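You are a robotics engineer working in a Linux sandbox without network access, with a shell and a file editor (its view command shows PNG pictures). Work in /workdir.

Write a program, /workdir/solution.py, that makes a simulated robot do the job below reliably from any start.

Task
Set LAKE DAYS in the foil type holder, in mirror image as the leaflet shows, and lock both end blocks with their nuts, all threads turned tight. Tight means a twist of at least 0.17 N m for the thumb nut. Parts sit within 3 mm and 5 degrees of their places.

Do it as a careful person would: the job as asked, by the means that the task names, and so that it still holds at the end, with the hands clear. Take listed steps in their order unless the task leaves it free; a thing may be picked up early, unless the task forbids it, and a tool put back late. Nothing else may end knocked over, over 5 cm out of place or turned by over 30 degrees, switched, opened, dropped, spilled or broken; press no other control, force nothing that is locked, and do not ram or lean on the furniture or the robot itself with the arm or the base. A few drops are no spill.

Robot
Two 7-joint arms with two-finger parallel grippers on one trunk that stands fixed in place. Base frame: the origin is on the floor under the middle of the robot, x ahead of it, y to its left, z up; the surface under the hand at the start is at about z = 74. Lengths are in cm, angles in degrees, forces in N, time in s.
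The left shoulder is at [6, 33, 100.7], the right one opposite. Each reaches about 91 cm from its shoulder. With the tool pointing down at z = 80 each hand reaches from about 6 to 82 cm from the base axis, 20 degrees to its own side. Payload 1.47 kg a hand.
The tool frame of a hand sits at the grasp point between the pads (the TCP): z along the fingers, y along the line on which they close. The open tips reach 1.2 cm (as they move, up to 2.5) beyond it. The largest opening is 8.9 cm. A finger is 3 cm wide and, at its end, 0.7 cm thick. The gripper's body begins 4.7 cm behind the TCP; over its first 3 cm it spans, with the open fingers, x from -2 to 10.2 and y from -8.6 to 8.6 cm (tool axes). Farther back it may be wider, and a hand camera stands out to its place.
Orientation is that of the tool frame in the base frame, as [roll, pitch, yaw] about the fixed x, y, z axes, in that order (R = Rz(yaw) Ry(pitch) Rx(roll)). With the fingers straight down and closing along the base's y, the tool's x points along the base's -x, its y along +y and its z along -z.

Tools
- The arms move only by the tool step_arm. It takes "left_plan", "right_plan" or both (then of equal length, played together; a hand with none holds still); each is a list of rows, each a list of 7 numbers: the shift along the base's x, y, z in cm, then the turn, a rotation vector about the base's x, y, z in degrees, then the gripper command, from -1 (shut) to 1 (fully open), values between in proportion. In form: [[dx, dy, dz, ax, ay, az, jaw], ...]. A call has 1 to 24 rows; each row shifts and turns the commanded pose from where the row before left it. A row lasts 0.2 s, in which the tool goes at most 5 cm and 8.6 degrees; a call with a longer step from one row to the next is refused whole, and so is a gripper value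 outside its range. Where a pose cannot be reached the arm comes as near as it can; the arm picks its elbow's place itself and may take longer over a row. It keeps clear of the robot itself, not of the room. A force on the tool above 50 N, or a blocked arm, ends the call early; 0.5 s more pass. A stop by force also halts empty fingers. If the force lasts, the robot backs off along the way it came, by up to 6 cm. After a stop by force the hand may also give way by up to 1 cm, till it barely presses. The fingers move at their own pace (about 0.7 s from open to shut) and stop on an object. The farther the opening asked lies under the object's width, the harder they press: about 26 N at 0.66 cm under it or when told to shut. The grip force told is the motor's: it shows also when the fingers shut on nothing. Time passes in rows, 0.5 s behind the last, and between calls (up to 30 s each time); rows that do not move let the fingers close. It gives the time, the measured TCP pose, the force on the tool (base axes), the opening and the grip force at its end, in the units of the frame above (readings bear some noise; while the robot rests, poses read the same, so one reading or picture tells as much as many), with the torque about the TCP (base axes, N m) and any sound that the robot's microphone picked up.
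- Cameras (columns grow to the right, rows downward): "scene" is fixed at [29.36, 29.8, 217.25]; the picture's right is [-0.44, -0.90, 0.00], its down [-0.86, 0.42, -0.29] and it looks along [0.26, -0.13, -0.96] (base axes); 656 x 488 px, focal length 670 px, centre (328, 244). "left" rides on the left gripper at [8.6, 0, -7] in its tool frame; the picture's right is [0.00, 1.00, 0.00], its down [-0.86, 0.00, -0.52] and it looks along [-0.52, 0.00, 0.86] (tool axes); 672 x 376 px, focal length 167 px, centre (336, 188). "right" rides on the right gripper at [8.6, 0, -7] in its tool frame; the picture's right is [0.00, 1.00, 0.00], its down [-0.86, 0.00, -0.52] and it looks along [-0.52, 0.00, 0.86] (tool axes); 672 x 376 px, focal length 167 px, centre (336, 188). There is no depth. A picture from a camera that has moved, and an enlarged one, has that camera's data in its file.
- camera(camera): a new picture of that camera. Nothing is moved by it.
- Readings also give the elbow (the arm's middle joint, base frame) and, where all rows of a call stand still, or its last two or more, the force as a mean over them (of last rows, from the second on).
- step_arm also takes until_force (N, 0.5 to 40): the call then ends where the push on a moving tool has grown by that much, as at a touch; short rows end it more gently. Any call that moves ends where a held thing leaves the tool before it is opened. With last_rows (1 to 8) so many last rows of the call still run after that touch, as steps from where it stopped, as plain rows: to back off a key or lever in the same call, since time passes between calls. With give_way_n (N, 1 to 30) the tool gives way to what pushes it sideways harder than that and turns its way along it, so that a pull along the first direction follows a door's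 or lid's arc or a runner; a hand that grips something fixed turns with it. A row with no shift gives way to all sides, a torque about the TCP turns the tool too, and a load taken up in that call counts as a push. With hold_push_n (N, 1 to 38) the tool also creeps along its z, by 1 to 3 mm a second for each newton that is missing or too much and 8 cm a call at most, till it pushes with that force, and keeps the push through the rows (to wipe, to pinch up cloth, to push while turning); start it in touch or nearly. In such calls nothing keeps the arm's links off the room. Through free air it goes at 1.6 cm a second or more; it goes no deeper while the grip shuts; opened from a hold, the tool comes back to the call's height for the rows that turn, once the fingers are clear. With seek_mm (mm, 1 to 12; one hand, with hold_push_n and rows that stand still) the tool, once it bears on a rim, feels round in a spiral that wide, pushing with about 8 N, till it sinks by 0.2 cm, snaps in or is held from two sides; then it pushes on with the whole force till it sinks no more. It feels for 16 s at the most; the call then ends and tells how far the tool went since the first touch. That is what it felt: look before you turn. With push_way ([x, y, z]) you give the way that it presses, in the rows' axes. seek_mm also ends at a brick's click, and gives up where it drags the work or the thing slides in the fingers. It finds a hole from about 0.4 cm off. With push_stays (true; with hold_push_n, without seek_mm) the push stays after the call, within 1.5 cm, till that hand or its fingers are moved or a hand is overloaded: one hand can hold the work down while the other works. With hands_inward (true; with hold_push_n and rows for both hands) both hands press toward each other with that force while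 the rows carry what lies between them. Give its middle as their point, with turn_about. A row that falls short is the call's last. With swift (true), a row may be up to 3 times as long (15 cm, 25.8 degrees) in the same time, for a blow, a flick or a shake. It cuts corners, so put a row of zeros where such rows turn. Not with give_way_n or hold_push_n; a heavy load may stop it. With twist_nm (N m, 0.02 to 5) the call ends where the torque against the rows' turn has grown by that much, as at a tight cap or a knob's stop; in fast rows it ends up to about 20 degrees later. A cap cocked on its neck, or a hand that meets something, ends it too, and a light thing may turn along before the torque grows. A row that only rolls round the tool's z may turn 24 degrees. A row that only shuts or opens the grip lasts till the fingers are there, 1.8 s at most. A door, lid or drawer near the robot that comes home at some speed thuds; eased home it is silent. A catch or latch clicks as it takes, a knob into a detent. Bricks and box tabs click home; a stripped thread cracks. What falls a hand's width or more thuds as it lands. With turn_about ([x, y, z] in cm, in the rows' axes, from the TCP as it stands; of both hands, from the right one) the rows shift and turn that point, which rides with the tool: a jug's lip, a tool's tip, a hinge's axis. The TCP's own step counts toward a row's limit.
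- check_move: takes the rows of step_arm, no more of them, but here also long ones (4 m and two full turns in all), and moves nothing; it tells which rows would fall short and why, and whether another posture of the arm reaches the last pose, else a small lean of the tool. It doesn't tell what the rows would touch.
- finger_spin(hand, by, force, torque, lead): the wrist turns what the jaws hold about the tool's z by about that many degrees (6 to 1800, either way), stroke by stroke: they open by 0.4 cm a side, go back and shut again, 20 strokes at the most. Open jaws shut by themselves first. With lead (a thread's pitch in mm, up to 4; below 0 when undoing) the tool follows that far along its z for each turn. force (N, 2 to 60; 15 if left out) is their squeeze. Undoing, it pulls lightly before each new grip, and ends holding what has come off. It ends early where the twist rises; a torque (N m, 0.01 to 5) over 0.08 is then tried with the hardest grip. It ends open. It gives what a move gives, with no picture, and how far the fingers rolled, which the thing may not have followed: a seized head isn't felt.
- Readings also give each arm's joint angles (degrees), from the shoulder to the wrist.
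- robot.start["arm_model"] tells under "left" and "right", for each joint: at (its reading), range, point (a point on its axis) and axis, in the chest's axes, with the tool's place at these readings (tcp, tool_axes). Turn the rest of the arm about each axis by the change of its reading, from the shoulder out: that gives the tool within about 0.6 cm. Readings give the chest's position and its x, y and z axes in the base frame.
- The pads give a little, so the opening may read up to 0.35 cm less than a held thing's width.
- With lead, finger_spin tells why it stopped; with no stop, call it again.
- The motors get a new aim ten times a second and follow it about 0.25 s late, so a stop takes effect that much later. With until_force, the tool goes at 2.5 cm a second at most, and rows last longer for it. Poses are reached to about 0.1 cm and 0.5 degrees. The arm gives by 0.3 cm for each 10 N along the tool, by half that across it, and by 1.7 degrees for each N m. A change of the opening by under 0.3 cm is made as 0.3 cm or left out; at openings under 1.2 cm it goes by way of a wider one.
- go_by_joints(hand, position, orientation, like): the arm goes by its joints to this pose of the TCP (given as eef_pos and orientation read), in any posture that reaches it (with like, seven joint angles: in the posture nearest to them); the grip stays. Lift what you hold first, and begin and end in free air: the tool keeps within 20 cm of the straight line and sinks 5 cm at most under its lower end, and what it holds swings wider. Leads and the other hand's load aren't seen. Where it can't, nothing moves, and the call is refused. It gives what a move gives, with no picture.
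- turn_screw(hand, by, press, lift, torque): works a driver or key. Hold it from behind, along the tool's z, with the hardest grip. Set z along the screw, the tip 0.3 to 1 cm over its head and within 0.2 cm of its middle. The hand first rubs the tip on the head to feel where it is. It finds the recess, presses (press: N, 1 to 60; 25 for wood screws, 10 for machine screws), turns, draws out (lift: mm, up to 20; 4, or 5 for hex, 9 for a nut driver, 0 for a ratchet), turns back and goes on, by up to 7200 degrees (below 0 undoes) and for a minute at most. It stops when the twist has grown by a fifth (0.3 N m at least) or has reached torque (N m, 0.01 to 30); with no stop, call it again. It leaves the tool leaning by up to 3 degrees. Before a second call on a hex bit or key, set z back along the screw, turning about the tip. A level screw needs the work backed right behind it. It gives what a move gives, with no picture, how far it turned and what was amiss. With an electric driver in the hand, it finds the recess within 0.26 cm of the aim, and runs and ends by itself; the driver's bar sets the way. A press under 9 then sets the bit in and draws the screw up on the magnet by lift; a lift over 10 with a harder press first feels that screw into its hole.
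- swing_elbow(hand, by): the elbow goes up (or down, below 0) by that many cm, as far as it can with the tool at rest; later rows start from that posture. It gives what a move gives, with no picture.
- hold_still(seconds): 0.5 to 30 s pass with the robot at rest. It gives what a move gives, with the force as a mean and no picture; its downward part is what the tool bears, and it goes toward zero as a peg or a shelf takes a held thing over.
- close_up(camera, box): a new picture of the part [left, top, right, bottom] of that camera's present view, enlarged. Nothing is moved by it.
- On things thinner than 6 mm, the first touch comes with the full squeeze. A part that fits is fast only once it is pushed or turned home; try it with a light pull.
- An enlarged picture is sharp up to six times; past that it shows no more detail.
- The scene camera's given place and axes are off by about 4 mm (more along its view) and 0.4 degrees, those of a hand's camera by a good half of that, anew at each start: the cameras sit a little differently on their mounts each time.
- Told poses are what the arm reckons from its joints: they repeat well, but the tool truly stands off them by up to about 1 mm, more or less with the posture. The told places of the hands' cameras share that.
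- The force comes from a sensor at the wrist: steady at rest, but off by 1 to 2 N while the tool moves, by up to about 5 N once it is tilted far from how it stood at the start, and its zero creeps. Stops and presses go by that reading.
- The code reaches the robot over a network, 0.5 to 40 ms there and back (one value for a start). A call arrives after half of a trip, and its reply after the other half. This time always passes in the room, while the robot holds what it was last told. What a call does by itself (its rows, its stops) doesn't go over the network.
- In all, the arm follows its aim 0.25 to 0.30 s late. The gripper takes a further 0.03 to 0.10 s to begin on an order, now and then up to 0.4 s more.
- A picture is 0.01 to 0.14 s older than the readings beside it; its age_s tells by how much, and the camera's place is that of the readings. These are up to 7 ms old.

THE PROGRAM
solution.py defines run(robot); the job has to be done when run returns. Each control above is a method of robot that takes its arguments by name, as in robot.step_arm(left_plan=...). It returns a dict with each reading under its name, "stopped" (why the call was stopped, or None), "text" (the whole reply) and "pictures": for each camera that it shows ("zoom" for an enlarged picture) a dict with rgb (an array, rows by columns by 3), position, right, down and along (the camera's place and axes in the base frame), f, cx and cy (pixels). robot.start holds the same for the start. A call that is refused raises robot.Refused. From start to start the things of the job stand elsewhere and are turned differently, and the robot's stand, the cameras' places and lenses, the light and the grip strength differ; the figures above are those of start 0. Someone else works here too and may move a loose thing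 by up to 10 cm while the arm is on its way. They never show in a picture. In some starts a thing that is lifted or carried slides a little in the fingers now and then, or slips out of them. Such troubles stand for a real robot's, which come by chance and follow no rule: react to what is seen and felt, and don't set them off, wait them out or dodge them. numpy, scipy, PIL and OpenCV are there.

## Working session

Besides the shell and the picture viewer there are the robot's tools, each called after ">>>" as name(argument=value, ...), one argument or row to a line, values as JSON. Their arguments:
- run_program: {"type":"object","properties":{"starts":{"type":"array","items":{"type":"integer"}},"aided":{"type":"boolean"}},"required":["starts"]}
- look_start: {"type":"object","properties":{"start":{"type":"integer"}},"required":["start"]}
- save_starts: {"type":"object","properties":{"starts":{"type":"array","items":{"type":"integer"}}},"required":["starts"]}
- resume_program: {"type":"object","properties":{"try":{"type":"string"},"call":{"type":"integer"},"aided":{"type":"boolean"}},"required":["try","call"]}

Start 0 reads:
clock: 0.0
left_eef_pos: [41.17, 31.91, 109.01]
left_orientation: [179.9, 0.1, 179.8]
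left_ft_force: [0.0, 0.0, 0.0]
left_torque: [0.0, 0.0, 0.0]
left_finger_gap: 8.88
left_finger_force: 0.0
left_joint angles: [78.2, -47.9, -48.0, 117.7, -33.9, 97.3, -143.5]
left_elbow: [5.9, 52.82, 122.98]
right_eef_pos: [38.87, -4.81, 105.34]
right_orientation: [180.0, 0.0, -180.0]
right_ft_force: [0.0, 0.0, 0.0]
right_torque: [0.0, 0.0, 0.0]
right_finger_gap: 8.88
right_finger_force: 0.0
right_joint angles: [36.1, -9.1, 4.1, 112.5, 0.7, 76.5, -139.9]
right_elbow: [6.22, -32.42, 130.49]
chest position: [-0.01, 0.03, 100.71]
chest axes: [[1.0, 0.0, 0.0], [0.0, 1.0, 0.0], [0.0, 0.0, 1.0]]
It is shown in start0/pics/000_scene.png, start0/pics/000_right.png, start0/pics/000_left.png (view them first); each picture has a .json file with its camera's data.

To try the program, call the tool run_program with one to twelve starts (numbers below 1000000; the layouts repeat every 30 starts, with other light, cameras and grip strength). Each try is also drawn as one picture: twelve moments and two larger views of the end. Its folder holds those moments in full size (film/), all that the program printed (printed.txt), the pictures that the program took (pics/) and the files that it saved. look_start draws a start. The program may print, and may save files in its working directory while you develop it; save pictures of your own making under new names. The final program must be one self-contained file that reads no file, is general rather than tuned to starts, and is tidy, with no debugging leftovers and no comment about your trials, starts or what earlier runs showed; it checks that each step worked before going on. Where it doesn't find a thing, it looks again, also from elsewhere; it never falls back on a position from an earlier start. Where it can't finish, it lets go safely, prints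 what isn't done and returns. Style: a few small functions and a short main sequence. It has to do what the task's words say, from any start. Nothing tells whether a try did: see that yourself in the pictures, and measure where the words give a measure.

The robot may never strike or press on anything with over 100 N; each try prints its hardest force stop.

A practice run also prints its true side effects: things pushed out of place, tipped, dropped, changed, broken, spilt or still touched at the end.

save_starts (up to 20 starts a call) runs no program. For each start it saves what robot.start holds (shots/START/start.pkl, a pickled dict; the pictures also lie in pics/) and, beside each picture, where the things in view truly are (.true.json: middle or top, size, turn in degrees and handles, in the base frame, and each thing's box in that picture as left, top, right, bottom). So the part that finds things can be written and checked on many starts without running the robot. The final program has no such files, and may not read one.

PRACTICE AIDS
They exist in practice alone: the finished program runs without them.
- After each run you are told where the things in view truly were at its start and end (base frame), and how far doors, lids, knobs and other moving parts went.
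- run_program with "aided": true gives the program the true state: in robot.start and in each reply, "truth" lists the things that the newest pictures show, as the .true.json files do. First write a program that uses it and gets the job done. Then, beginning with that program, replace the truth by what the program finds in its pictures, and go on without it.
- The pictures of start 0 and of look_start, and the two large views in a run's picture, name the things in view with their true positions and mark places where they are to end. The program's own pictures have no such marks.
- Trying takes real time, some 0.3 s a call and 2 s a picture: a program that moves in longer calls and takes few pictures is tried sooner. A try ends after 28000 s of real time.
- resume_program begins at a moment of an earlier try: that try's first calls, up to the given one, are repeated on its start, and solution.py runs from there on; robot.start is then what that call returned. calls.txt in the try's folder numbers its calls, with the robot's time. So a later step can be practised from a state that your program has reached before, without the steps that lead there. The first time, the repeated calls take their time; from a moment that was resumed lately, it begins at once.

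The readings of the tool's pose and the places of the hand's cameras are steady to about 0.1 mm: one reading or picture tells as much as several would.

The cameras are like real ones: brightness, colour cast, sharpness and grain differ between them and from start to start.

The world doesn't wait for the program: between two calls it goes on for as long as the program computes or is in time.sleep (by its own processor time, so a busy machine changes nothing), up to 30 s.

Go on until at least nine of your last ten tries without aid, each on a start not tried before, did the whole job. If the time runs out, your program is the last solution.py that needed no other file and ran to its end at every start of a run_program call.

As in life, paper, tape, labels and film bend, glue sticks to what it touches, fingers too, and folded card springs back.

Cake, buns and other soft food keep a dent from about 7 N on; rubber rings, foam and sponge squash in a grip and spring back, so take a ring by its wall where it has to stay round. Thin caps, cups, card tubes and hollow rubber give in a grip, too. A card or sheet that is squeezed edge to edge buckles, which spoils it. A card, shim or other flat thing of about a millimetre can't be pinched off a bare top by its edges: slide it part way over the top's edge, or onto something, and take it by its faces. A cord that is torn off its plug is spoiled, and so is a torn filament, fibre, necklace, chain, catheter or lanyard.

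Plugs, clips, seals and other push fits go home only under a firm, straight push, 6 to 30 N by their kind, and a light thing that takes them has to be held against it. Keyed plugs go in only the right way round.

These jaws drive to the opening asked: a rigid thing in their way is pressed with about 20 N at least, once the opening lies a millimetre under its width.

```bash
cd /workdir; ls -laR . | head -50; cat start0/pics/*.json; nproc; free -g; python3 -c "import cv2, scipy, numpy; print(cv2.__version__, scipy.__version__, numpy.__version__)"
```

```text
.:
total 16
drwxr-xr-x  4 agent agent 4096 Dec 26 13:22 .
drwxr-xr-x 22 root  root  4096 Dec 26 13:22 ..
drwxr-xr-x  2 agent agent 4096 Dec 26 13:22 pics
drwxr-xr-x  3 agent agent 4096 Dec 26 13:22 start0

./pics:
total 8
drwxr-xr-x 2 agent agent 4096 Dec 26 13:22 .
drwxr-xr-x 4 agent agent 4096 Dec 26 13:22 ..

./start0:
total 12
drwxr-xr-x 3 agent agent 4096 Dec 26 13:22 .
drwxr-xr-x 4 agent agent 4096 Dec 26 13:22 ..
drwxr-xr-x 2 agent agent 4096 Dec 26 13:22 pics

./start0/pics:
total 1216
drwxr-xr-x 2 agent agent   4096 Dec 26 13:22 .
drwxr-xr-x 3 agent agent   4096 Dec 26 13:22 ..
-rw-r--r-- 1 agent agent    192 Jan  1  1970 000_left.json
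-rw-r--r-- 1 agent agent 398307 Jan  1  1970 000_left.png
-rw-r--r-- 1 agent agent    194 Jan  1  1970 000_right.json
-rw-r--r-- 1 agent agent 310592 Jan  1  1970 000_right.png
-rw-r--r-- 1 agent agent    195 Jan  1  1970 000_scene.json
-rw-r--r-- 1 agent agent 509154 Jan  1  1970 000_scene.png
{"position": [32.62, 31.96, 116.09], "right": [0.0034, 1.0, 0.0008], "down": [0.8554, -0.0032, 0.518], "along": [0.518, -0.0011, -0.8554], "f": 167.1, "cx": 336.0, "cy": 188.0, "age_s": 0.035}{"position": [30.26, -4.82, 112.46], "right": [0.0009, 1.0, -0.0008], "down": [0.8561, -0.0004, 0.5168], "along": [0.5168, -0.0012, -0.8561], "f": 167.1, "cx": 336.0, "cy": 188.0, "age_s": 0.04}{"position": [29.36, 29.8, 217.25], "right": [-0.4403, -0.8978, 0.0], "down": [-0.8604, 0.422, -0.2857], "along": [0.2566, -0.1258, -0.9583], "f": 670.4, "cx": 328.0, "cy": 244.0, "age_s": 0.085}2
               total        used        free      shared  buff/cache   available
Mem:               3           0           3           0           0           3
Swap:              0           0           0
4.12.0 1.16.1 2.3.5
```

View /workdir/start0/pics/000_scene.png

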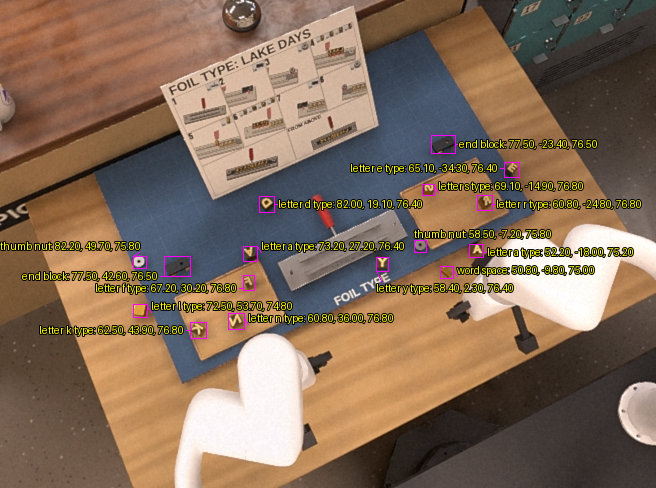

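View /workdir/start0/pics/000_right.png

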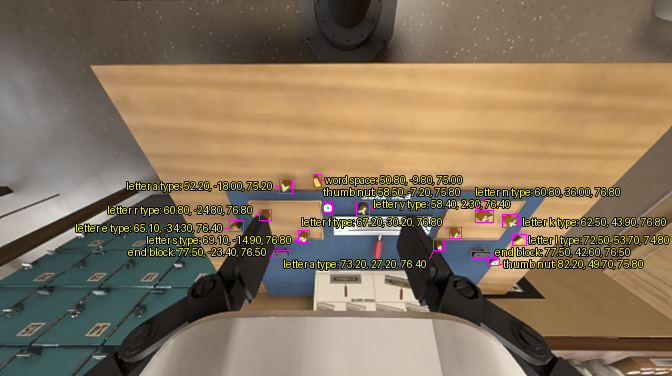

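View /workdir/start0/pics/000_left.png

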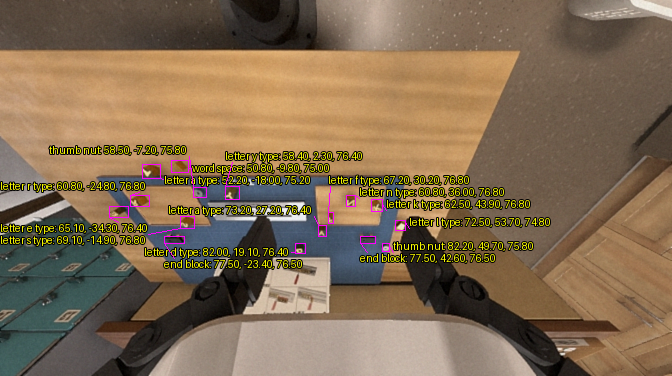

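>>> save_starts(
  starts=[0,1,2,3,4,5,6,7,8,9,10,11,12,13,14,15,16,17,18,19],
)

```text
shots/0: start.pkl, pics/000_scene.true.json, pics/000_right.true.json, pics/000_left.true.json
shots/1: start.pkl, pics/000_scene.true.json, pics/000_right.true.json, pics/000_left.true.json
shots/2: start.pkl, pics/000_scene.true.json, pics/000_right.true.json, pics/000_left.true.json
shots/3: start.pkl, pics/000_scene.true.json, pics/000_right.true.json, pics/000_left.true.json
shots/4: start.pkl, pics/000_scene.true.json, pics/000_right.true.json, pics/000_left.true.json
shots/5: start.pkl, pics/000_scene.true.json, pics/000_right.true.json, pics/000_left.true.json
shots/6: start.pkl, pics/000_scene.true.json, pics/000_right.true.json, pics/000_left.true.json
shots/7: start.pkl, pics/000_scene.true.json, pics/000_right.true.json, pics/000_left.true.json
shots/8: start.pkl, pics/000_scene.true.json, pics/000_right.true.json, pics/000_left.true.json
shots/9: start.pkl, pics/000_scene.true.json, pics/000_right.true.json, pics/000_left.true.json
shots/10: start.pkl, pics/000_scene.true.json, pics/000_right.true.json, pics/000_left.true.json
shots/11: start.pkl, pics/000_scene.true.json, pics/000_right.true.json, pics/000_left.true.json
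shots/12: start.pkl, pics/000_scene.true.json, pics/000_right.true.json, pics/000_left.true.json
shots/13: start.pkl, pics/000_scene.true.json, pics/000_right.true.json, pics/000_left.true.json
shots/14: start.pkl, pics/000_scene.true.json, pics/000_right.true.json, pics/000_left.true.json
shots/15: start.pkl, pics/000_scene.true.json, pics/000_right.true.json, pics/000_left.true.json
shots/16: start.pkl, pics/000_scene.true.json, pics/000_right.true.json, pics/000_left.true.json
shots/17: start.pkl, pics/000_scene.true.json, pics/000_right.true.json, pics/000_left.true.json
shots/18: start.pkl, pics/000_scene.true.json, pics/000_right.true.json, pics/000_left.true.json
shots/19: start.pkl, pics/000_scene.true.json, pics/000_right.true.json, pics/000_left.true.json
```

>>> save_starts(
  starts=[20,21,22,23,24,25,26,27,28,29],
)

```text
shots/20: start.pkl, pics/000_scene.true.json, pics/000_right.true.json, pics/000_left.true.json
shots/21: start.pkl, pics/000_scene.true.json, pics/000_right.true.json, pics/000_left.true.json
shots/22: start.pkl, pics/000_scene.true.json, pics/000_right.true.json, pics/000_left.true.json
shots/23: start.pkl, pics/000_scene.true.json, pics/000_right.true.json, pics/000_left.true.json
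shots/24: start.pkl, pics/000_scene.true.json, pics/000_right.true.json, pics/000_left.true.json
shots/25: start.pkl, pics/000_scene.true.json, pics/000_right.true.json, pics/000_left.true.json
shots/26: start.pkl, pics/000_scene.true.json, pics/000_right.true.json, pics/000_left.true.json
shots/27: start.pkl, pics/000_scene.true.json, pics/000_right.true.json, pics/000_left.true.json
shots/28: start.pkl, pics/000_scene.true.json, pics/000_right.true.json, pics/000_left.true.json
shots/29: start.pkl, pics/000_scene.true.json, pics/000_right.true.json, pics/000_left.true.json
```

```bash
cd /workdir; ls -R shots/0; cat shots/0/pics/000_scene.true.json; python3 -c "
import pickle
d=pickle.load(open('shots/0/start.pkl','rb'))
for k,v in d.items():
    if k=='pictures':
        for c,p in v.items(): print(c,{a:(b.shape if a=='rgb' else b) for a,b in p.items()})
    else: print(k,':',v)
"
```

```text
shots/0:
pics
start.pkl

shots/0/pics:
000_left.json
000_left.png
000_left.true.json
000_right.json
000_right.png
000_right.true.json
000_scene.json
000_scene.png
000_scene.true.json
{"time_s": 0.0, "things": [{"name": "letter l type", "centre": [72.5, 53.7, 74.8], "size": [1.6, 2.4, 2.4], "yaw": 59.0, "tilt": 90, "foot_top_z": [74.0, 75.6], "box": [133, 304, 147, 317]}, {"name": "letter a type", "centre": [52.2, -18.0, 75.2], "size": [2.2, 2.4, 2.4], "yaw": -114.0, "tilt": 0, "foot_top_z": [74.0, 76.4], "box": [469, 244, 483, 257]}, {"name": "letter k type", "centre": [62.5, 43.9, 76.8], "size": [2.0, 2.4, 2.4], "yaw": -56.0, "tilt": 0, "foot_top_z": [75.6, 78.0], "box": [190, 322, 206, 338]}, {"name": "letter e type", "centre": [65.1, -34.3, 76.4], "size": [1.8, 2.4, 2.4], "yaw": 23.0, "tilt": 0, "foot_top_z": [75.2, 77.6], "box": [504, 162, 519, 177]}, {"name": "word space",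 "centre": [50.8, -9.8, 75.0], "size": [1.2, 2.4, 2.0], "yaw": -69.0, "tilt": 0, "foot_top_z": [74.0, 76.0], "box": [440, 266, 453, 278]}, {"name": "letter d type", "centre": [82.0, 19.1, 76.4], "size": [2.2, 2.4, 2.4], "yaw": -165.0, "tilt": 0, "foot_top_z": [75.2, 77.6], "box": [259, 196, 274, 212]}, {"name": "letter a type", "centre": [73.2, 27.2, 76.4], "size": [2.2, 2.4, 2.4], "yaw": 84.0, "tilt": 0, "foot_top_z": [75.2, 77.6], "box": [243, 246, 257, 261]}, {"name": "letter y type", "centre": [58.4, 2.3, 76.4], "size": [2.4, 2.4, 2.4], "yaw": -118.0, "tilt": 0, "foot_top_z": [75.2, 77.6], "box": [376, 257, 388, 271]}, {"name": "letter s type", "centre": [69.1, -14.9, 76.8], "size": [1.8, 2.4, 2.4], "yaw": 152.0, "tilt": 0, "foot_top_z": [75.6, 78.0], "box": [422, 184, 434, 195]}, {"name": "end block", "centre": [77.5, -23.4, 76.5], "size": [5.0, 2.4, 1.0], "yaw": -90.0, "tilt": 0, "foot_top_z": [76.0, 77.0], "box": [431, 135, 455, 153]}, {"name": "end block", "centre": [77.5, 42.6, 76.5], "size": [5.0, 2.4, 1.0], "yaw": -90.0, "tilt": 0, "foot_top_z": [76.0, 77.0], "box": [164, 256, 190, 276]}, {"name": "thumb nut", "centre": [58.5, -7.2, 75.8], "size": [2.4, 2.3, 1.3], "yaw": -168.0, "tilt": 0, "foot_top_z": [75.2, 76.5], "box": [414, 240, 426, 252]}, {"name": "thumb nut", "centre": [82.2, 49.7, 75.8], "size": [2.4, 2.3, 1.3], "yaw": -95.0, "tilt": 0, "foot_top_z": [75.2, 76.5], "box": [133, 256, 146, 268]}, {"name": "letter n type", "centre": [60.8, 36.0, 76.8], "size": [2.4, 2.4, 2.4], "yaw": -90.0, "tilt": 0, "foot_top_z": [75.6, 78.0], "box": [228, 313, 244, 329]}, {"name": "letter r type", "centre": [60.8, -24.8, 76.8], "size": [2.0, 2.4, 2.4], "yaw": -90.0, "tilt": 0, "foot_top_z": [75.6, 78.0], "box": [477, 195, 492, 210]}, {"name": "letter f type", "centre":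 [67.2, 30.2, 76.8], "size": [1.5, 2.4, 2.4], "yaw": -90.0, "tilt": 0, "foot_top_z": [75.6, 78.0], "box": [243, 275, 254, 290]}]}stopped : None
text : clock: 0.0
left_eef_pos: [41.17, 31.91, 109.01]
left_orientation: [179.9, 0.1, 179.8]
left_ft_force: [0.0, 0.0, 0.0]
left_torque: [0.0, 0.0, 0.0]
left_finger_gap: 8.88
left_finger_force: 0.0
left_joint angles: [78.2, -47.9, -48.0, 117.7, -33.9, 97.3, -143.5]
left_elbow: [5.9, 52.82, 122.98]
right_eef_pos: [38.87, -4.81, 105.34]
right_orientation: [180.0, 0.0, -180.0]
right_ft_force: [0.0, 0.0, 0.0]
right_torque: [0.0, 0.0, 0.0]
right_finger_gap: 8.88
right_finger_force: 0.0
right_joint angles: [36.1, -9.1, 4.1, 112.5, 0.7, 76.5, -139.9]
right_elbow: [6.22, -32.42, 130.49]
chest position: [-0.01, 0.03, 100.71]
chest axes: [[1.0, 0.0, 0.0], [0.0, 1.0, 0.0], [0.0, 0.0, 1.0]]
clock : 0.0
left_eef_pos : [41.17, 31.91, 109.01]
left_orientation : [179.9, 0.1, 179.8]
left_ft_force : [0.0, 0.0, 0.0]
left_torque : [0.0, 0.0, 0.0]
left_finger_gap : 8.88
left_finger_force : 0.0
left_joint angles : [78.2, -47.9, -48.0, 117.7, -33.9, 97.3, -143.5]
left_elbow : [5.9, 52.82, 122.98]
right_eef_pos : [38.87, -4.81, 105.34]
right_orientation : [180.0, 0.0, -180.0]
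right_ft_force : [0.0, 0.0, 0.0]
right_torque : [0.0, 0.0, 0.0]
right_finger_gap : 8.88
right_finger_force : 0.0
right_joint angles : [36.1, -9.1, 4.1, 112.5, 0.7, 76.5, -139.9]
right_elbow : [6.22, -32.42, 130.49]
chest position : [-0.01, 0.03, 100.71]
chest axes : [[1.0, 0.0, 0.0], [0.0, 1.0, 0.0], [0.0, 0.0, 1.0]]
scene {'position': array([ 29.36,  29.8 , 217.25]), 'right': array([-0.4403, -0.8978,  0.    ]), 'down': array([-0.8604,  0.422 , -0.2857]), 'along': array([ 0.2566, -0.1258, -0.9583]), 'f': 670.4, 'cx': 328.0, 'cy': 244.0, 'age_s': 0.085, 'rgb': (488, 656, 3)}
right {'position': array([ 30.26,  -4.82, 112.46]), 'right': array([ 9.e-04,  1.e+00, -8.e-04]), 'down': array([ 8.561e-01, -4.000e-04,  5.168e-01]), 'along': array([ 0.5168, -0.0012, -0.8561]), 'f': 167.1, 'cx': 336.0, 'cy': 188.0, 'age_s': 0.04, 'rgb': (376, 672, 3)}
left {'position': array([ 32.62,  31.96, 116.09]), 'right': array([3.4e-03, 1.0e+00, 8.0e-04]), 'down': array([ 0.8554, -0.0032,  0.518 ]), 'along': array([ 0.518 , -0.0011, -0.8554]), 'f': 167.1, 'cx': 336.0, 'cy': 188.0, 'age_s': 0.035, 'rgb': (376, 672, 3)}
arm_model : {'left': {'at': [78.23, -47.87, -48.03, 117.75, -33.87, 97.27, -143.5], 'range': [[-175.0, 175.0], [-116.0, 118.0], [-175.0, 175.0], [-3.0, 181.0], [-175.0, 175.0], [-95.0, 178.0], [-175.0, 175.0]], 'point': [[6.0, 33.0, 0.0], [6.0, 33.0, 0.0], [1.57, 54.27, 19.65], [5.87, 52.76, 22.26], [35.04, 36.41, 32.99], [35.04, 36.41, 32.99], [41.14, 31.89, 23.29]], 'axis': [[0.0, 0.0, -1.0], [0.979, 0.2039, 0.0], [0.1512, -0.726, -0.6708], [0.553, 0.6246, -0.5514], [-0.7955, 0.5925, -0.1267], [0.5972, 0.8021, 0.0017], [-0.0012, -0.0013, 1.0]], 'slides': [False, False, False, False, False, False, False], 'tcp': [41.16, 31.9, 8.31], 'tool_axes': [[-1.0, 0.0029, -0.0012], [0.0029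, 1.0, 0.0013], [0.0012, 0.0013, -1.0]]}, 'right': {'at': [36.15, -9.06, 4.11, 112.5, 0.67, 76.53, -139.93], 'range': [[-175.0, 175.0], [-116.0, 118.0], [-175.0, 175.0], [-3.0, 181.0], [-175.0, 175.0], [-95.0, 178.0], [-175.0, 175.0]], 'point': [[6.0, -33.0, 0.0], [6.0, -33.0, 0.0], [2.27, -35.72, 28.93], [6.23, -32.37, 29.76], [33.05, -9.71, 29.32], [33.05, -9.71, 29.32], [38.87, -4.81, 19.62]], 'axis': [[0.0, 0.0, 1.0], [-0.5899, 0.8075, 0.0], [-0.1272, -0.0929, 0.9875], [-0.6455, 0.7637, -0.0113], [0.7445, 0.6257, -0.2329], [-0.6434, 0.7655, 0.0], [0.0001, 0.0001, -1.0]], 'slides': [False, False, False, False, False, False, False], 'tcp': [38.87, -4.81, 4.64], 'tool_axes': [[-1.0, 0.0004, -0.0001], [0.0004, 1.0, 0.0001], [0.0001, 0.0001, -1.0]]}}
```

```bash
cd /workdir; mkdir -p tmp; cat > solution.py <<'EOF'
import pickle, numpy as np
def run(robot):
    print({k: v for k, v in robot.start.items() if k in ('truth',)})
    print(dir(robot))
    r = robot.close_up(camera='scene', box=[160, 0, 400, 200])
    print(r['text'])
    print({k: (v if k!='rgb' else v.shape) for k, v in r['pictures']['zoom'].items()})
    r = robot.close_up(camera='scene', box=[180, 100, 290, 200])
    r = robot.close_up(camera='scene', box=[280, 70, 390, 170])
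    r = robot.close_up(camera='scene', box=[170, 60, 280, 150])
    r = robot.close_up(camera='scene', box=[260, 20, 370, 110])
    r = robot.close_up(camera='scene', box=[265, 185, 415, 300])
    r = robot.close_up(camera='scene', box=[120, 240, 280, 360])
    r = robot.close_up(camera='scene', box=[390, 125, 540, 290])
    r = robot.camera(camera='left')
    print(r['text'])
EOF
python3 - <<'EOF'
from PIL import Image
ims=[Image.open(f'/workdir/shots/{i}/pics/000_scene.png') for i in range(1,7)]
W=Image.new('RGB',(656*3,488*2))
for i,im in enumerate(ims): W.paste(im,((i%3)*656,(i//3)*488))
W.save('/workdir/tmp/m.png')
EOF
```

```text
(no output)
```

>>> run_program(
  starts=[0],
  aided=true,
)

```text
start 0: the program ran to its end; ended at 0 s after 9 calls; force stops 0; side effects: none; picture: runs/003_start0/film.png
truly, at the start (base frame, cm): letter l type middle [72.5, 53.7, 74.8], turned 59.0 degrees; letter a type middle [52.2, -18.0, 75.2], turned -114.0 degrees; letter k type middle [62.5, 43.9, 76.8], turned -56.0 degrees; letter e type middle [65.1, -34.3, 76.4], turned 23.0 degrees; word space middle [50.8, -9.8, 75.0], turned -69.0 degrees; letter d type middle [82.0, 19.1, 76.4], turned -165.0 degrees; letter a type middle [73.2, 27.2, 76.4], turned 84.0 degrees; letter y type middle [58.4, 2.3, 76.4], turned -118.0 degrees; letter s type middle [69.1, -14.9, 76.8], turned 152.0 degrees; end block middle [77.5, -23.4, 76.5], turned -90.0 degrees; end block middle [77.5, 42.6, 76.5], turned -90.0 degrees; thumb nut middle [58.5, -7.2, 75.8], turned -168.0 degrees; thumb nut middle [82.2, 49.7, 75.8], turned -95.0 degrees; letter n type middle [60.8, 36.0, 76.8], turned -90.0 degrees; letter r type middle [60.8, -24.8, 76.8], turned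 -90.0 degrees; letter f type middle [67.2, 30.2, 76.8], turned -90.0 degrees
truly, at the end (base frame, cm): letter l type middle [72.5, 53.7, 74.8], turned 59.0 degrees; letter a type middle [52.2, -18.0, 75.2], turned -114.0 degrees; letter k type middle [62.5, 43.9, 76.8], turned -56.0 degrees; letter e type middle [65.1, -34.3, 76.4], turned 23.0 degrees; word space middle [50.8, -9.8, 75.0], turned -69.0 degrees; letter d type middle [82.0, 19.1, 76.4], turned -165.0 degrees; letter a type middle [73.2, 27.2, 76.4], turned 84.0 degrees; letter y type middle [58.4, 2.3, 76.4], turned -118.0 degrees; letter s type middle [69.1, -14.9, 76.8], turned 152.0 degrees; end block middle [77.5, -23.4, 76.5], turned -90.0 degrees; end block middle [77.5, 42.6, 76.5], turned -90.0 degrees; thumb nut middle [58.5, -7.2, 75.8], turned -168.0 degrees; thumb nut middle [82.2, 49.7, 75.8], turned -95.0 degrees; letter n type middle [60.8, 36.0, 76.8], turned -90.0 degrees; letter r type middle [60.8, -24.8, 76.8], turned -90.0 degrees; letter f type middle [67.2, 30.2, 76.8], turned -90.0 degrees
: 'letter e type', 'centre': [65.1, -34.3, 76.4], 'size': [1.8, 2.4, 2.4], 'yaw': 23.0, 'tilt': 0, 'foot_top_z': [75.2, 77.6]}, {'name': 'word space', 'centre': [50.8, -9.8, 75.0], 'size': [1.2, 2.4, 2.0], 'yaw': -69.0, 'tilt': 0, 'foot_top_z': [74.0, 76.0]}, {'name': 'letter d type', 'centre': [82.0, 19.1, 76.4], 'size': [2.2, 2.4, 2.4], 'yaw': -165.0, 'tilt': 0, 'foot_top_z': [75.2, 77.6]}, {'name': 'letter a type', 'centre': [73.2, 27.2, 76.4], 'size': [2.2, 2.4, 2.4], 'yaw': 84.0, 'tilt': 0, 'foot_top_z': [75.2, 77.6]}, {'name': 'letter y type', 'centre': [58.4, 2.3, 76.4], 'size': [2.4, 2.4, 2.4], 'yaw': -118.0, 'tilt': 0, 'foot_top_z': [75.2, 77.6]}, {'name': 'letter s type', 'centre':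 [69.1, -14.9, 76.8], 'size': [1.8, 2.4, 2.4], 'yaw': 152.0, 'tilt': 0, 'foot_top_z': [75.6, 78.0]}, {'name': 'end block', 'centre': [77.5, -23.4, 76.5], 'size': [5.0, 2.4, 1.0], 'yaw': -90.0, 'tilt': 0, 'foot_top_z': [76.0, 77.0]}, {'name': 'end block', 'centre': [77.5, 42.6, 76.5], 'size': [5.0, 2.4, 1.0], 'yaw': -90.0, 'tilt': 0, 'foot_top_z': [76.0, 77.0]}, {'name': 'thumb nut', 'centre': [58.5, -7.2, 75.8], 'size': [2.4, 2.3, 1.3], 'yaw': -168.0, 'tilt': 0, 'foot_top_z': [75.2, 76.5]}, {'name': 'thumb nut', 'centre': [82.2, 49.7, 75.8], 'size': [2.4, 2.3, 1.3], 'yaw': -95.0, 'tilt': 0, 'foot_top_z': [75.2, 76.5]}, {'name': 'letter n type', 'centre': [60.8, 36.0, 76.8], 'size': [2.4, 2.4, 2.4], 'yaw': -90.0, 'tilt': 0, 'foot_top_z': [75.6, 78.0]}, {'name': 'letter r type', 'centre': [60.8, -24.8, 76.8], 'size': [2.0, 2.4, 2.4], 'yaw': -90.0, 'tilt': 0, 'foot_top_z': [75.6, 78.0]}, {'name': 'letter f type', 'centre': [67.2, 30.2, 76.8], 'size': [1.5, 2.4, 2.4], 'yaw': -90.0, 'tilt': 0, 'foot_top_z': [75.6, 78.0]}]}
['Refused', '__class__', '__delattr__', '__dict__', '__dir__', '__doc__', '__eq__', '__firstlineno__', '__format__', '__ge__', '__getattr__', '__getattribute__', '__getstate__', '__gt__', '__hash__', '__init__', '__init_subclass__', '__le__', '__lt__', '__module__', '__ne__', '__new__', '__reduce__', '__reduce_ex__', '__repr__', '__setattr__', '__sizeof__', '__static_attributes__', '__str__', '__subclasshook__', '__weakref__', '_answer', '_n', 'start']
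2.44 times; it has an f, cx and cy of its own
{'position': array([ 29.36,  29.8 , 217.25]), 'right': array([-0.4403, -0.8978,  0.    ]), 'down': array([-0.8604,  0.422 , -0.2857]), 'along': array([ 0.2566, -0.1258, -0.9583]), 'f': 1635.7, 'cx': 445.1, 'cy': 595.4, 'age_s': 0.058, 'rgb': (488, 656, 3)}
taken
```

View /workdir/tmp/m.png

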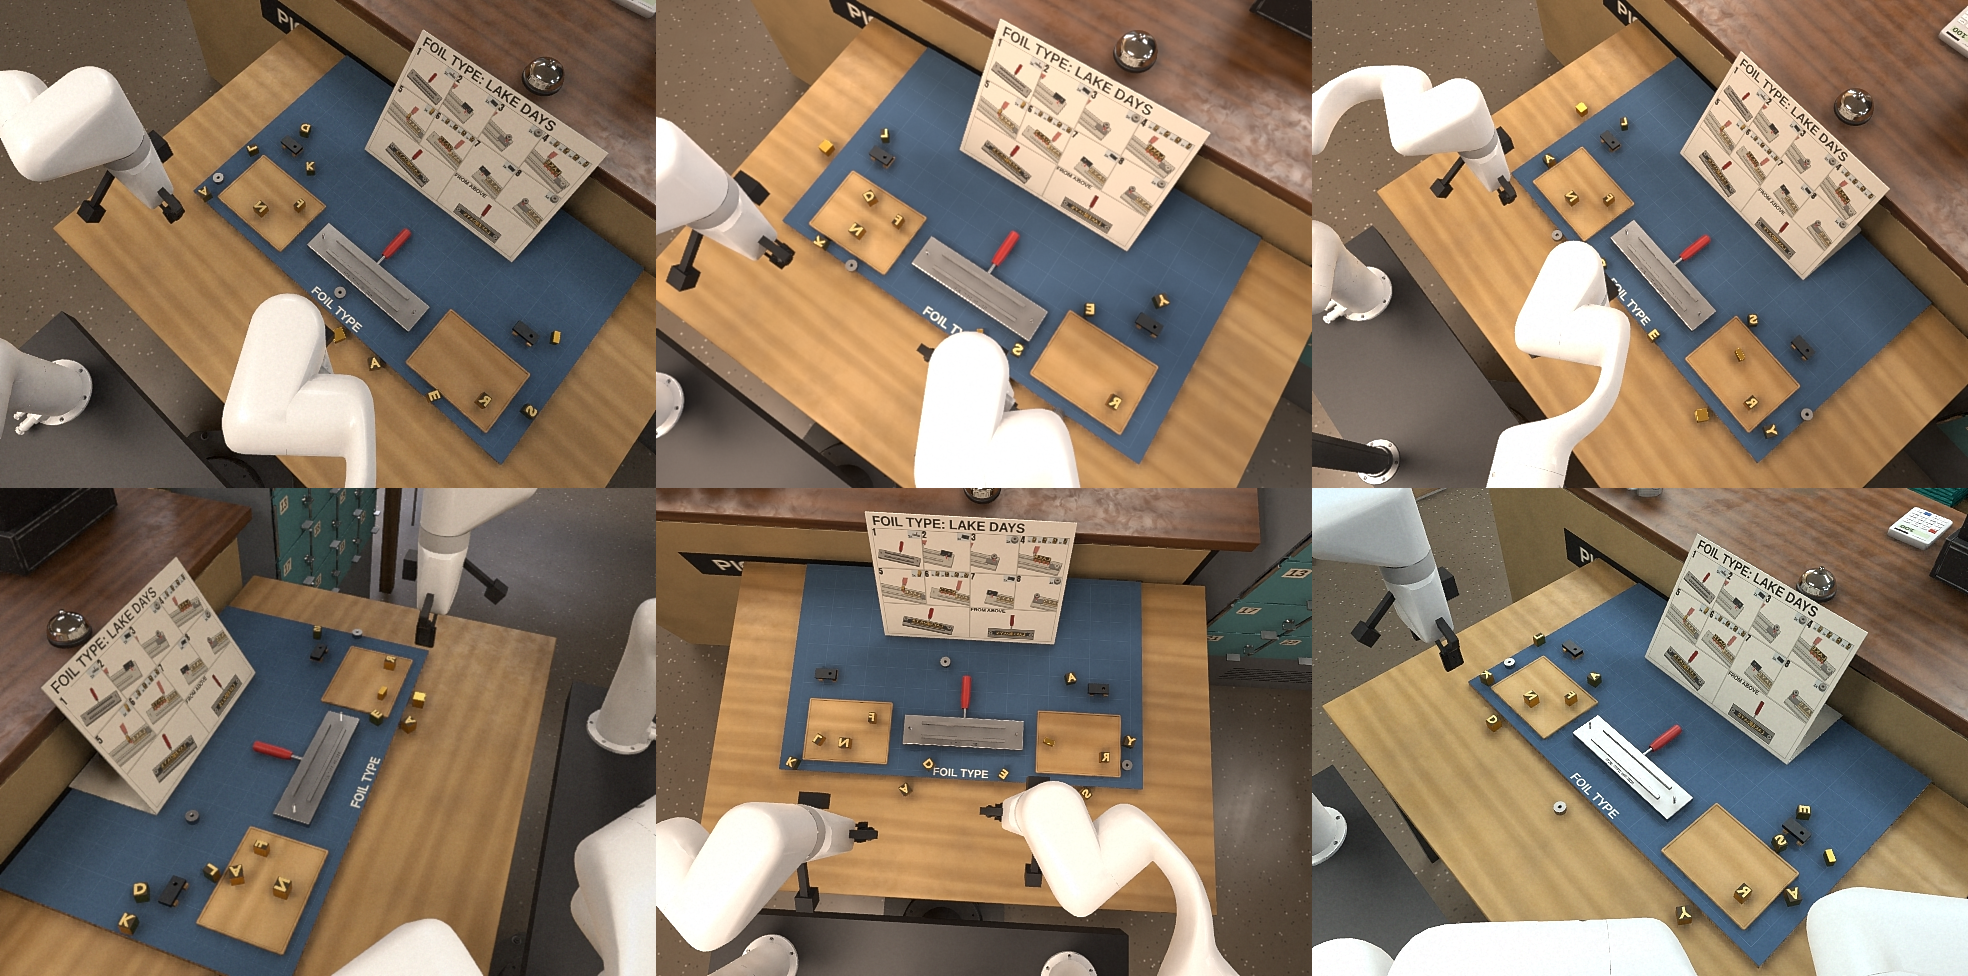

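```bash
cd /workdir; ls -R runs/003_start0 | head -60; cat runs/003_start0/calls.txt
```

```text
runs/003_start0:
calls.txt
film
film.png
pics
printed.txt
solution.py

runs/003_start0/film:
00_0s.png
01_0s.png
02_0s.png
03_0s.png
04_0s.png
05_0s.png
06_0s.png
07_0s.png
08_0s.png
09_0s.png
10_0s.png
11_0s.png

runs/003_start0/pics:
000_left.json
000_left.png
000_right.json
000_right.png
000_scene.json
000_scene.png
001_zoom.json
001_zoom.png
002_zoom.json
002_zoom.png
003_zoom.json
003_zoom.png
004_zoom.json
004_zoom.png
005_zoom.json
005_zoom.png
006_zoom.json
006_zoom.png
007_zoom.json
007_zoom.png
008_zoom.json
008_zoom.png
009_left.json
009_left.png
1 0.0 s close_up
2 0.1 s close_up
3 0.1 s close_up
4 0.1 s close_up
5 0.1 s close_up
6 0.2 s close_up
7 0.2 s close_up
8 0.2 s close_up
9 0.2 s camera
```

View /workdir/runs/003_start0/film.png

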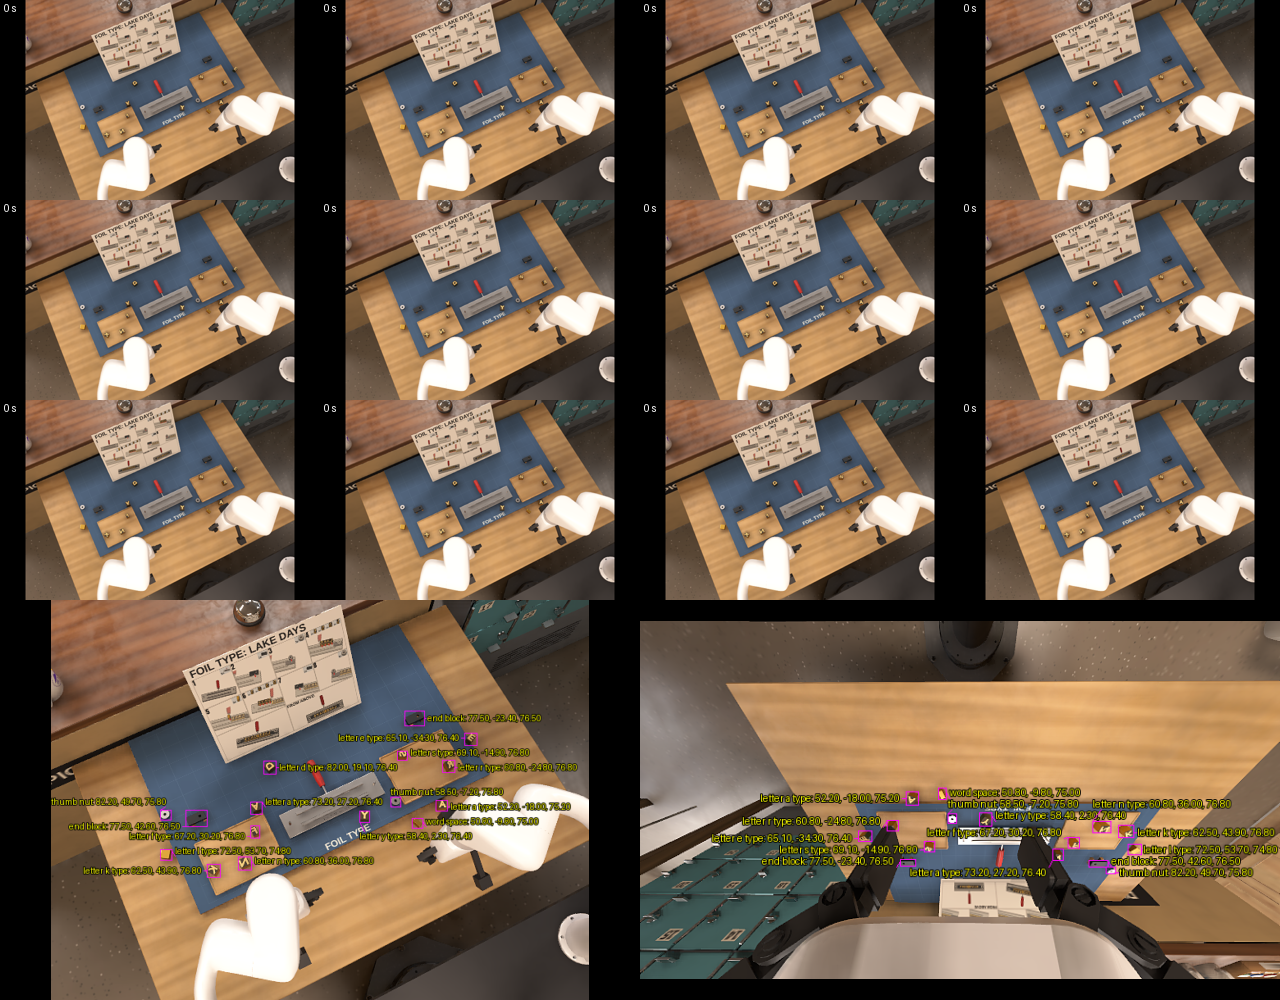

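```bash
cd /workdir; cat > tools.py <<'EOF'
from PIL import Image
import sys
def montage(files, cols, out, scale=1.0):
    ims=[Image.open(f).convert('RGB') if isinstance(f,str) else Image.fromarray(f) for f in files]
    w=max(i.width for i in ims); h=max(i.height for i in ims)
    rows=(len(ims)+cols-1)//cols
    W=Image.new('RGB',(w*cols,h*rows))
    for i,im in enumerate(ims): W.paste(im,((i%cols)*w,(i//cols)*h))
    if scale!=1: W=W.resize((int(W.width*scale),int(W.height*scale)),Image.LANCZOS)
    W.save(out)
if __name__=='__main__':
    montage(sys.argv[3:],int(sys.argv[1]),'/workdir/tmp/m.png',float(sys.argv[2]))
EOF
python3 tools.py 2 1.3 runs/003_start0/pics/00{4,5,2,3}_zoom.png; cp tmp/m.png tmp/m1.png;  python3 tools.py 2 1.3 runs/003_start0/pics/00{1,6,7,8}_zoom.png
```

```text
(no output)
```

View /workdir/tmp/m1.png

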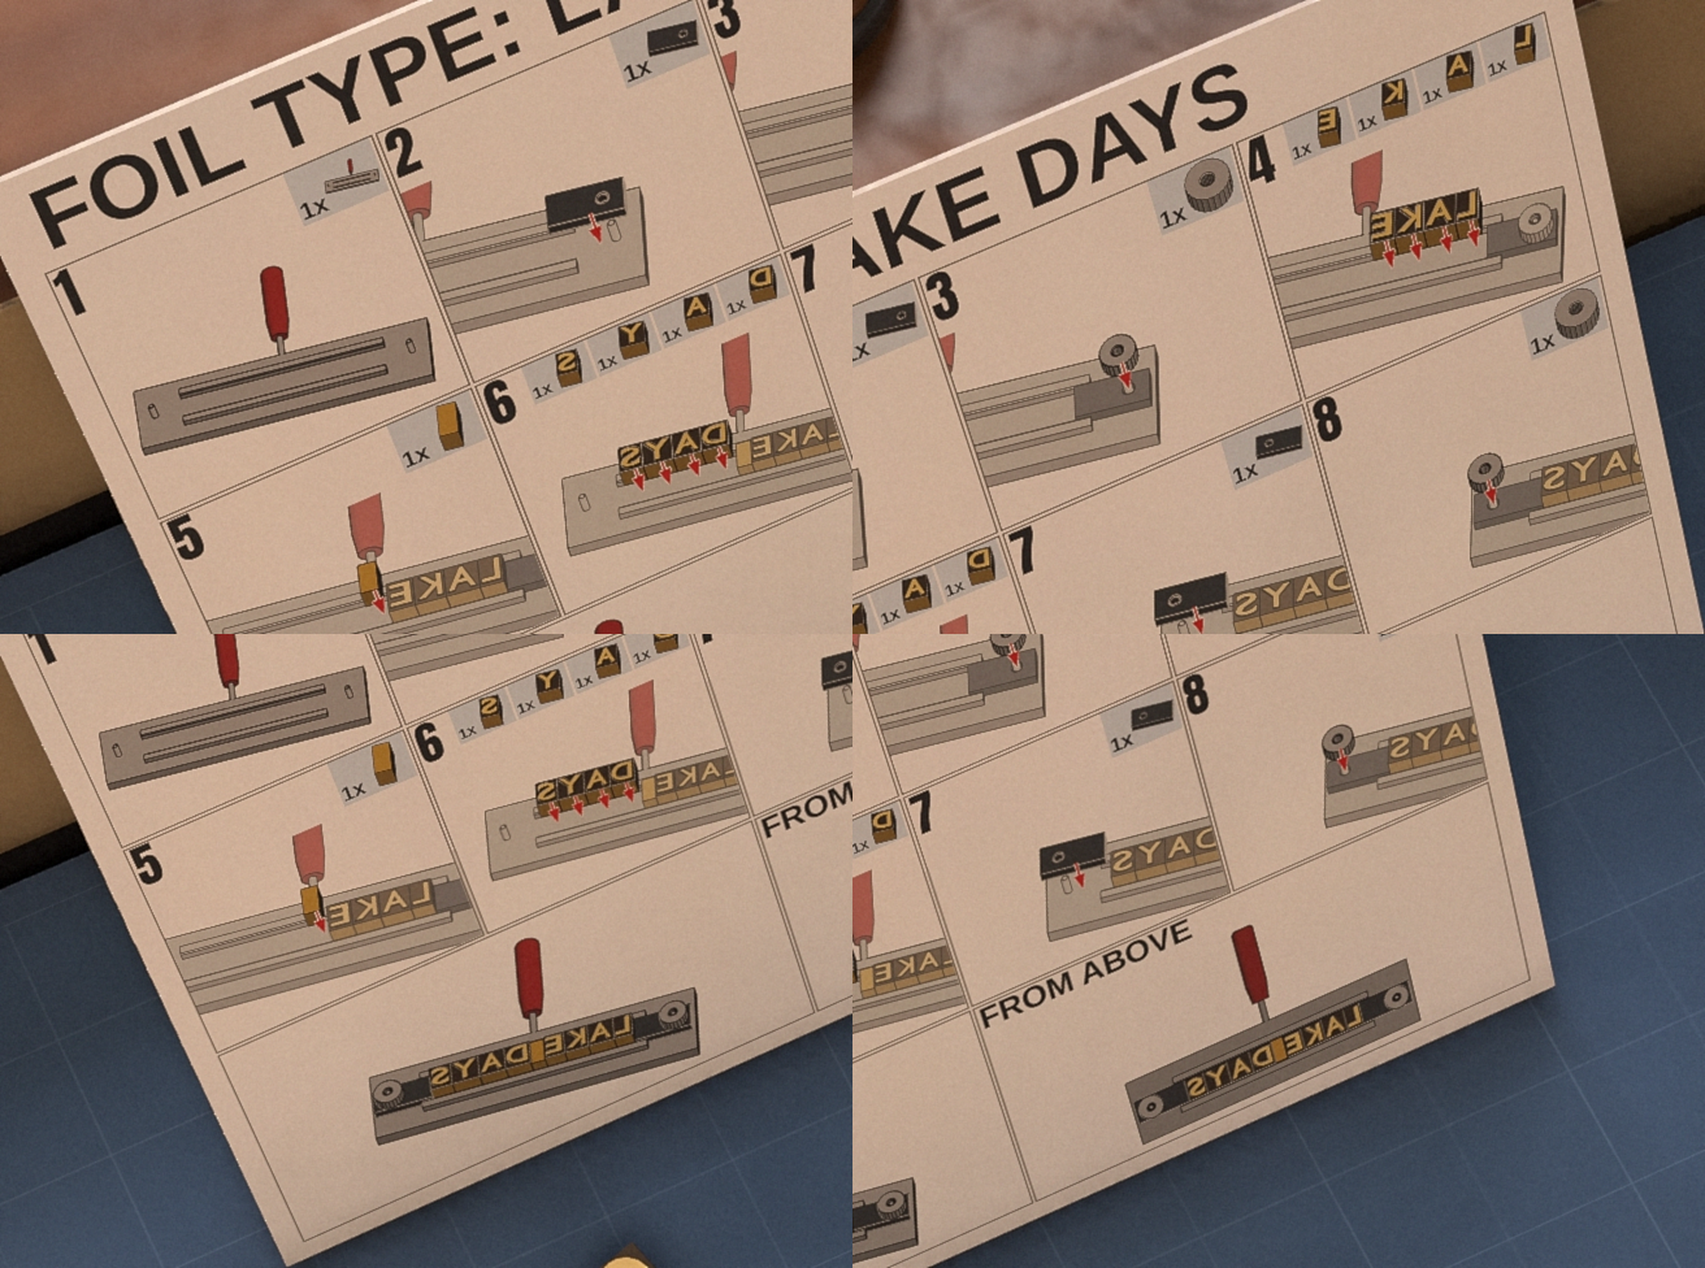

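View /workdir/tmp/m.png

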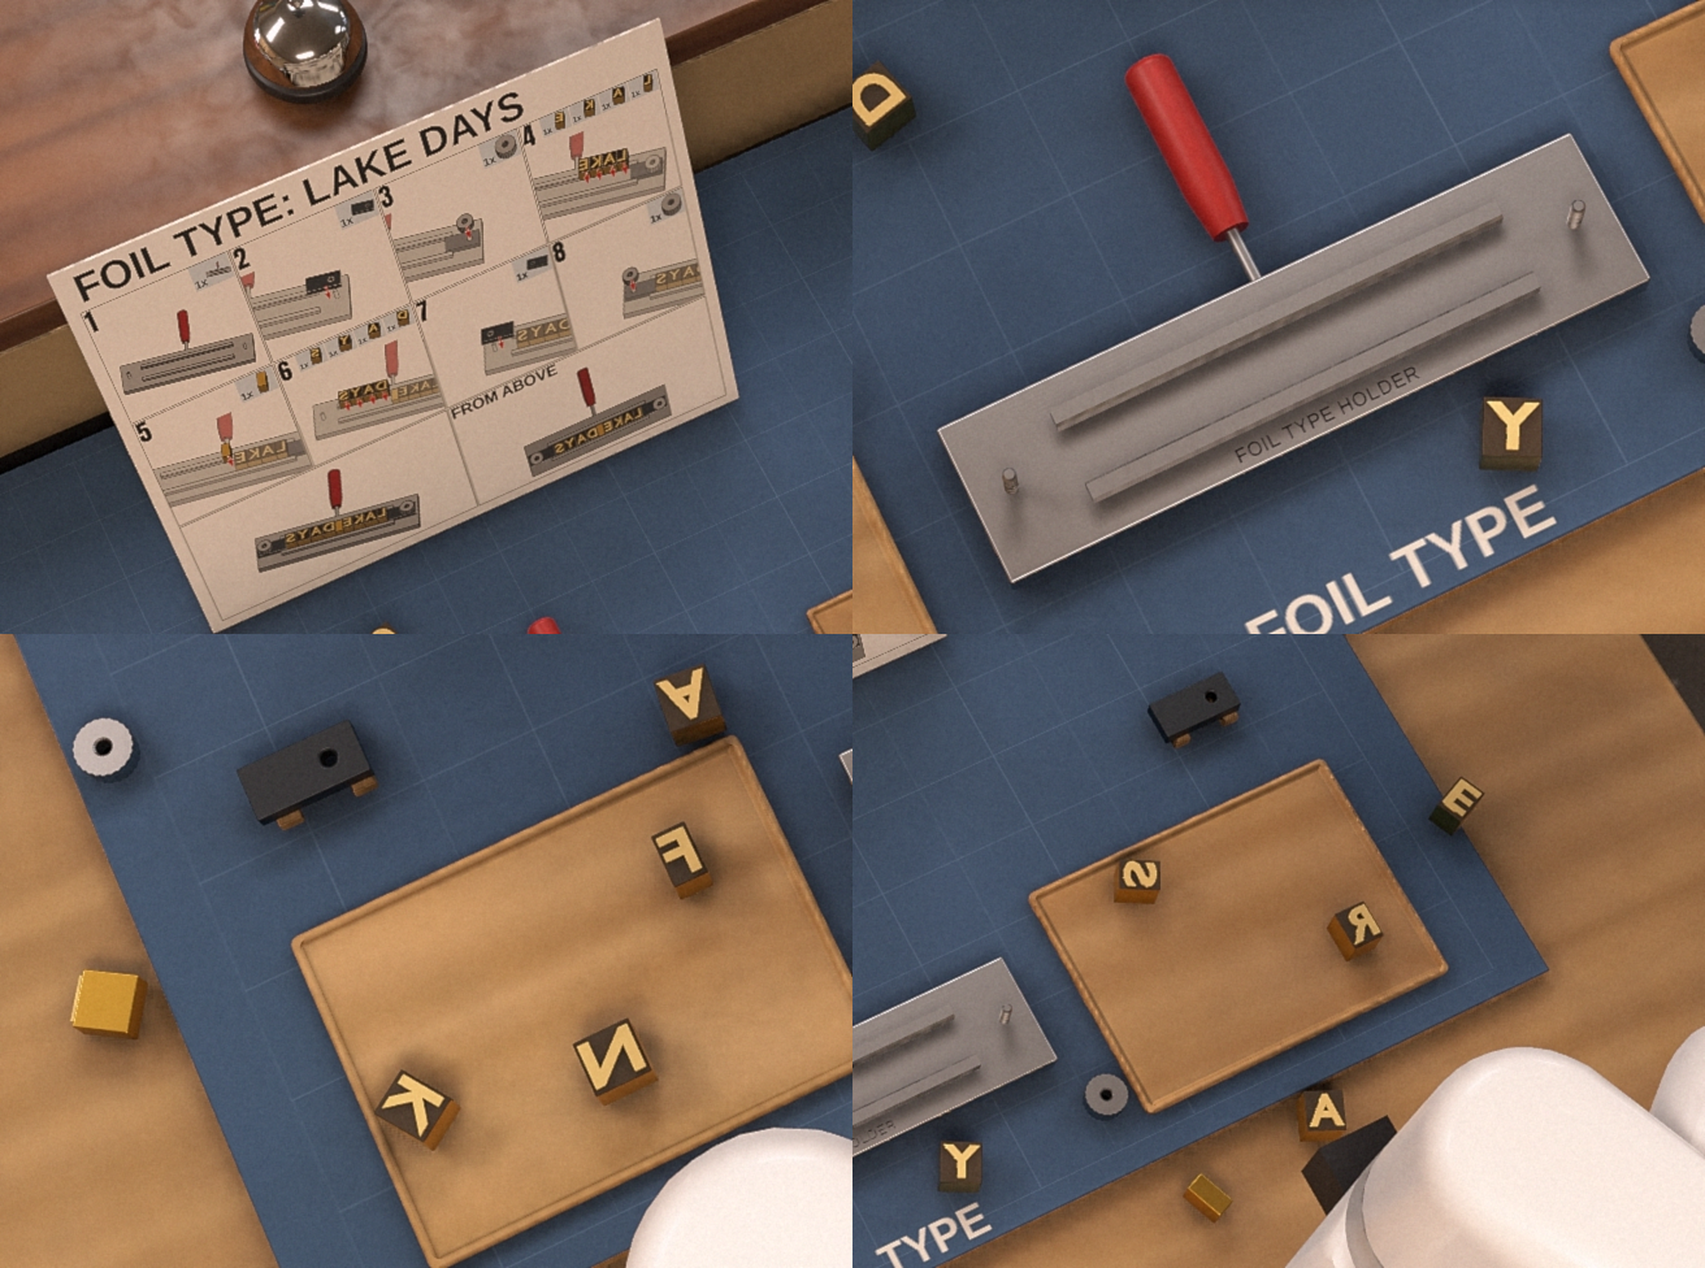

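```bash
cd /workdir; cat > tab.py <<'EOF'
import json,pickle
def truth(i):
    T={}
    for c in ('scene','left','right'):
        for t in json.load(open(f'/workdir/shots/{i}/pics/000_{c}.true.json'))['things']:
            T[(t['name'],tuple(t['centre']))]=t
    return list(T.values())
if __name__=='__main__':
  for i in range(30):
    d=pickle.load(open(f'shots/{i}/start.pkl','rb'))
    T=truth(i)
    print(i,len(T),'scene',d['scene']['position'].round(0),round(d['scene']['f']),'L',d['left_eef_pos'],'R',d['right_eef_pos'], 'chest',d['chest position'], d['left']['f'], d['right']['f'])
    print('   ','; '.join(f"{t['name'].replace('letter ','').replace(' type','').replace('word space','_').replace('end block','blk').replace('thumb ','')} {t['centre'][0]:.0f},{t['centre'][1]:.0f},{t['foot_top_z'][0]:.1f} y{t['yaw']:.0f}"+(f" TILT{t['tilt']}" if t['tilt'] else '') for t in T))
EOF
python3 tab.py
```

```text
Traceback (most recent call last):
  File "/workdir/tab.py", line 12, in <module>
    print(i,len(T),'scene',d['scene']['position'].round(0),round(d['scene']['f']),'L',d['left_eef_pos'],'R',d['right_eef_pos'], 'chest',d['chest position'], d['left']['f'], d['right']['f'])
                           ~^^^^^^^^^
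KeyError: 'scene'
```

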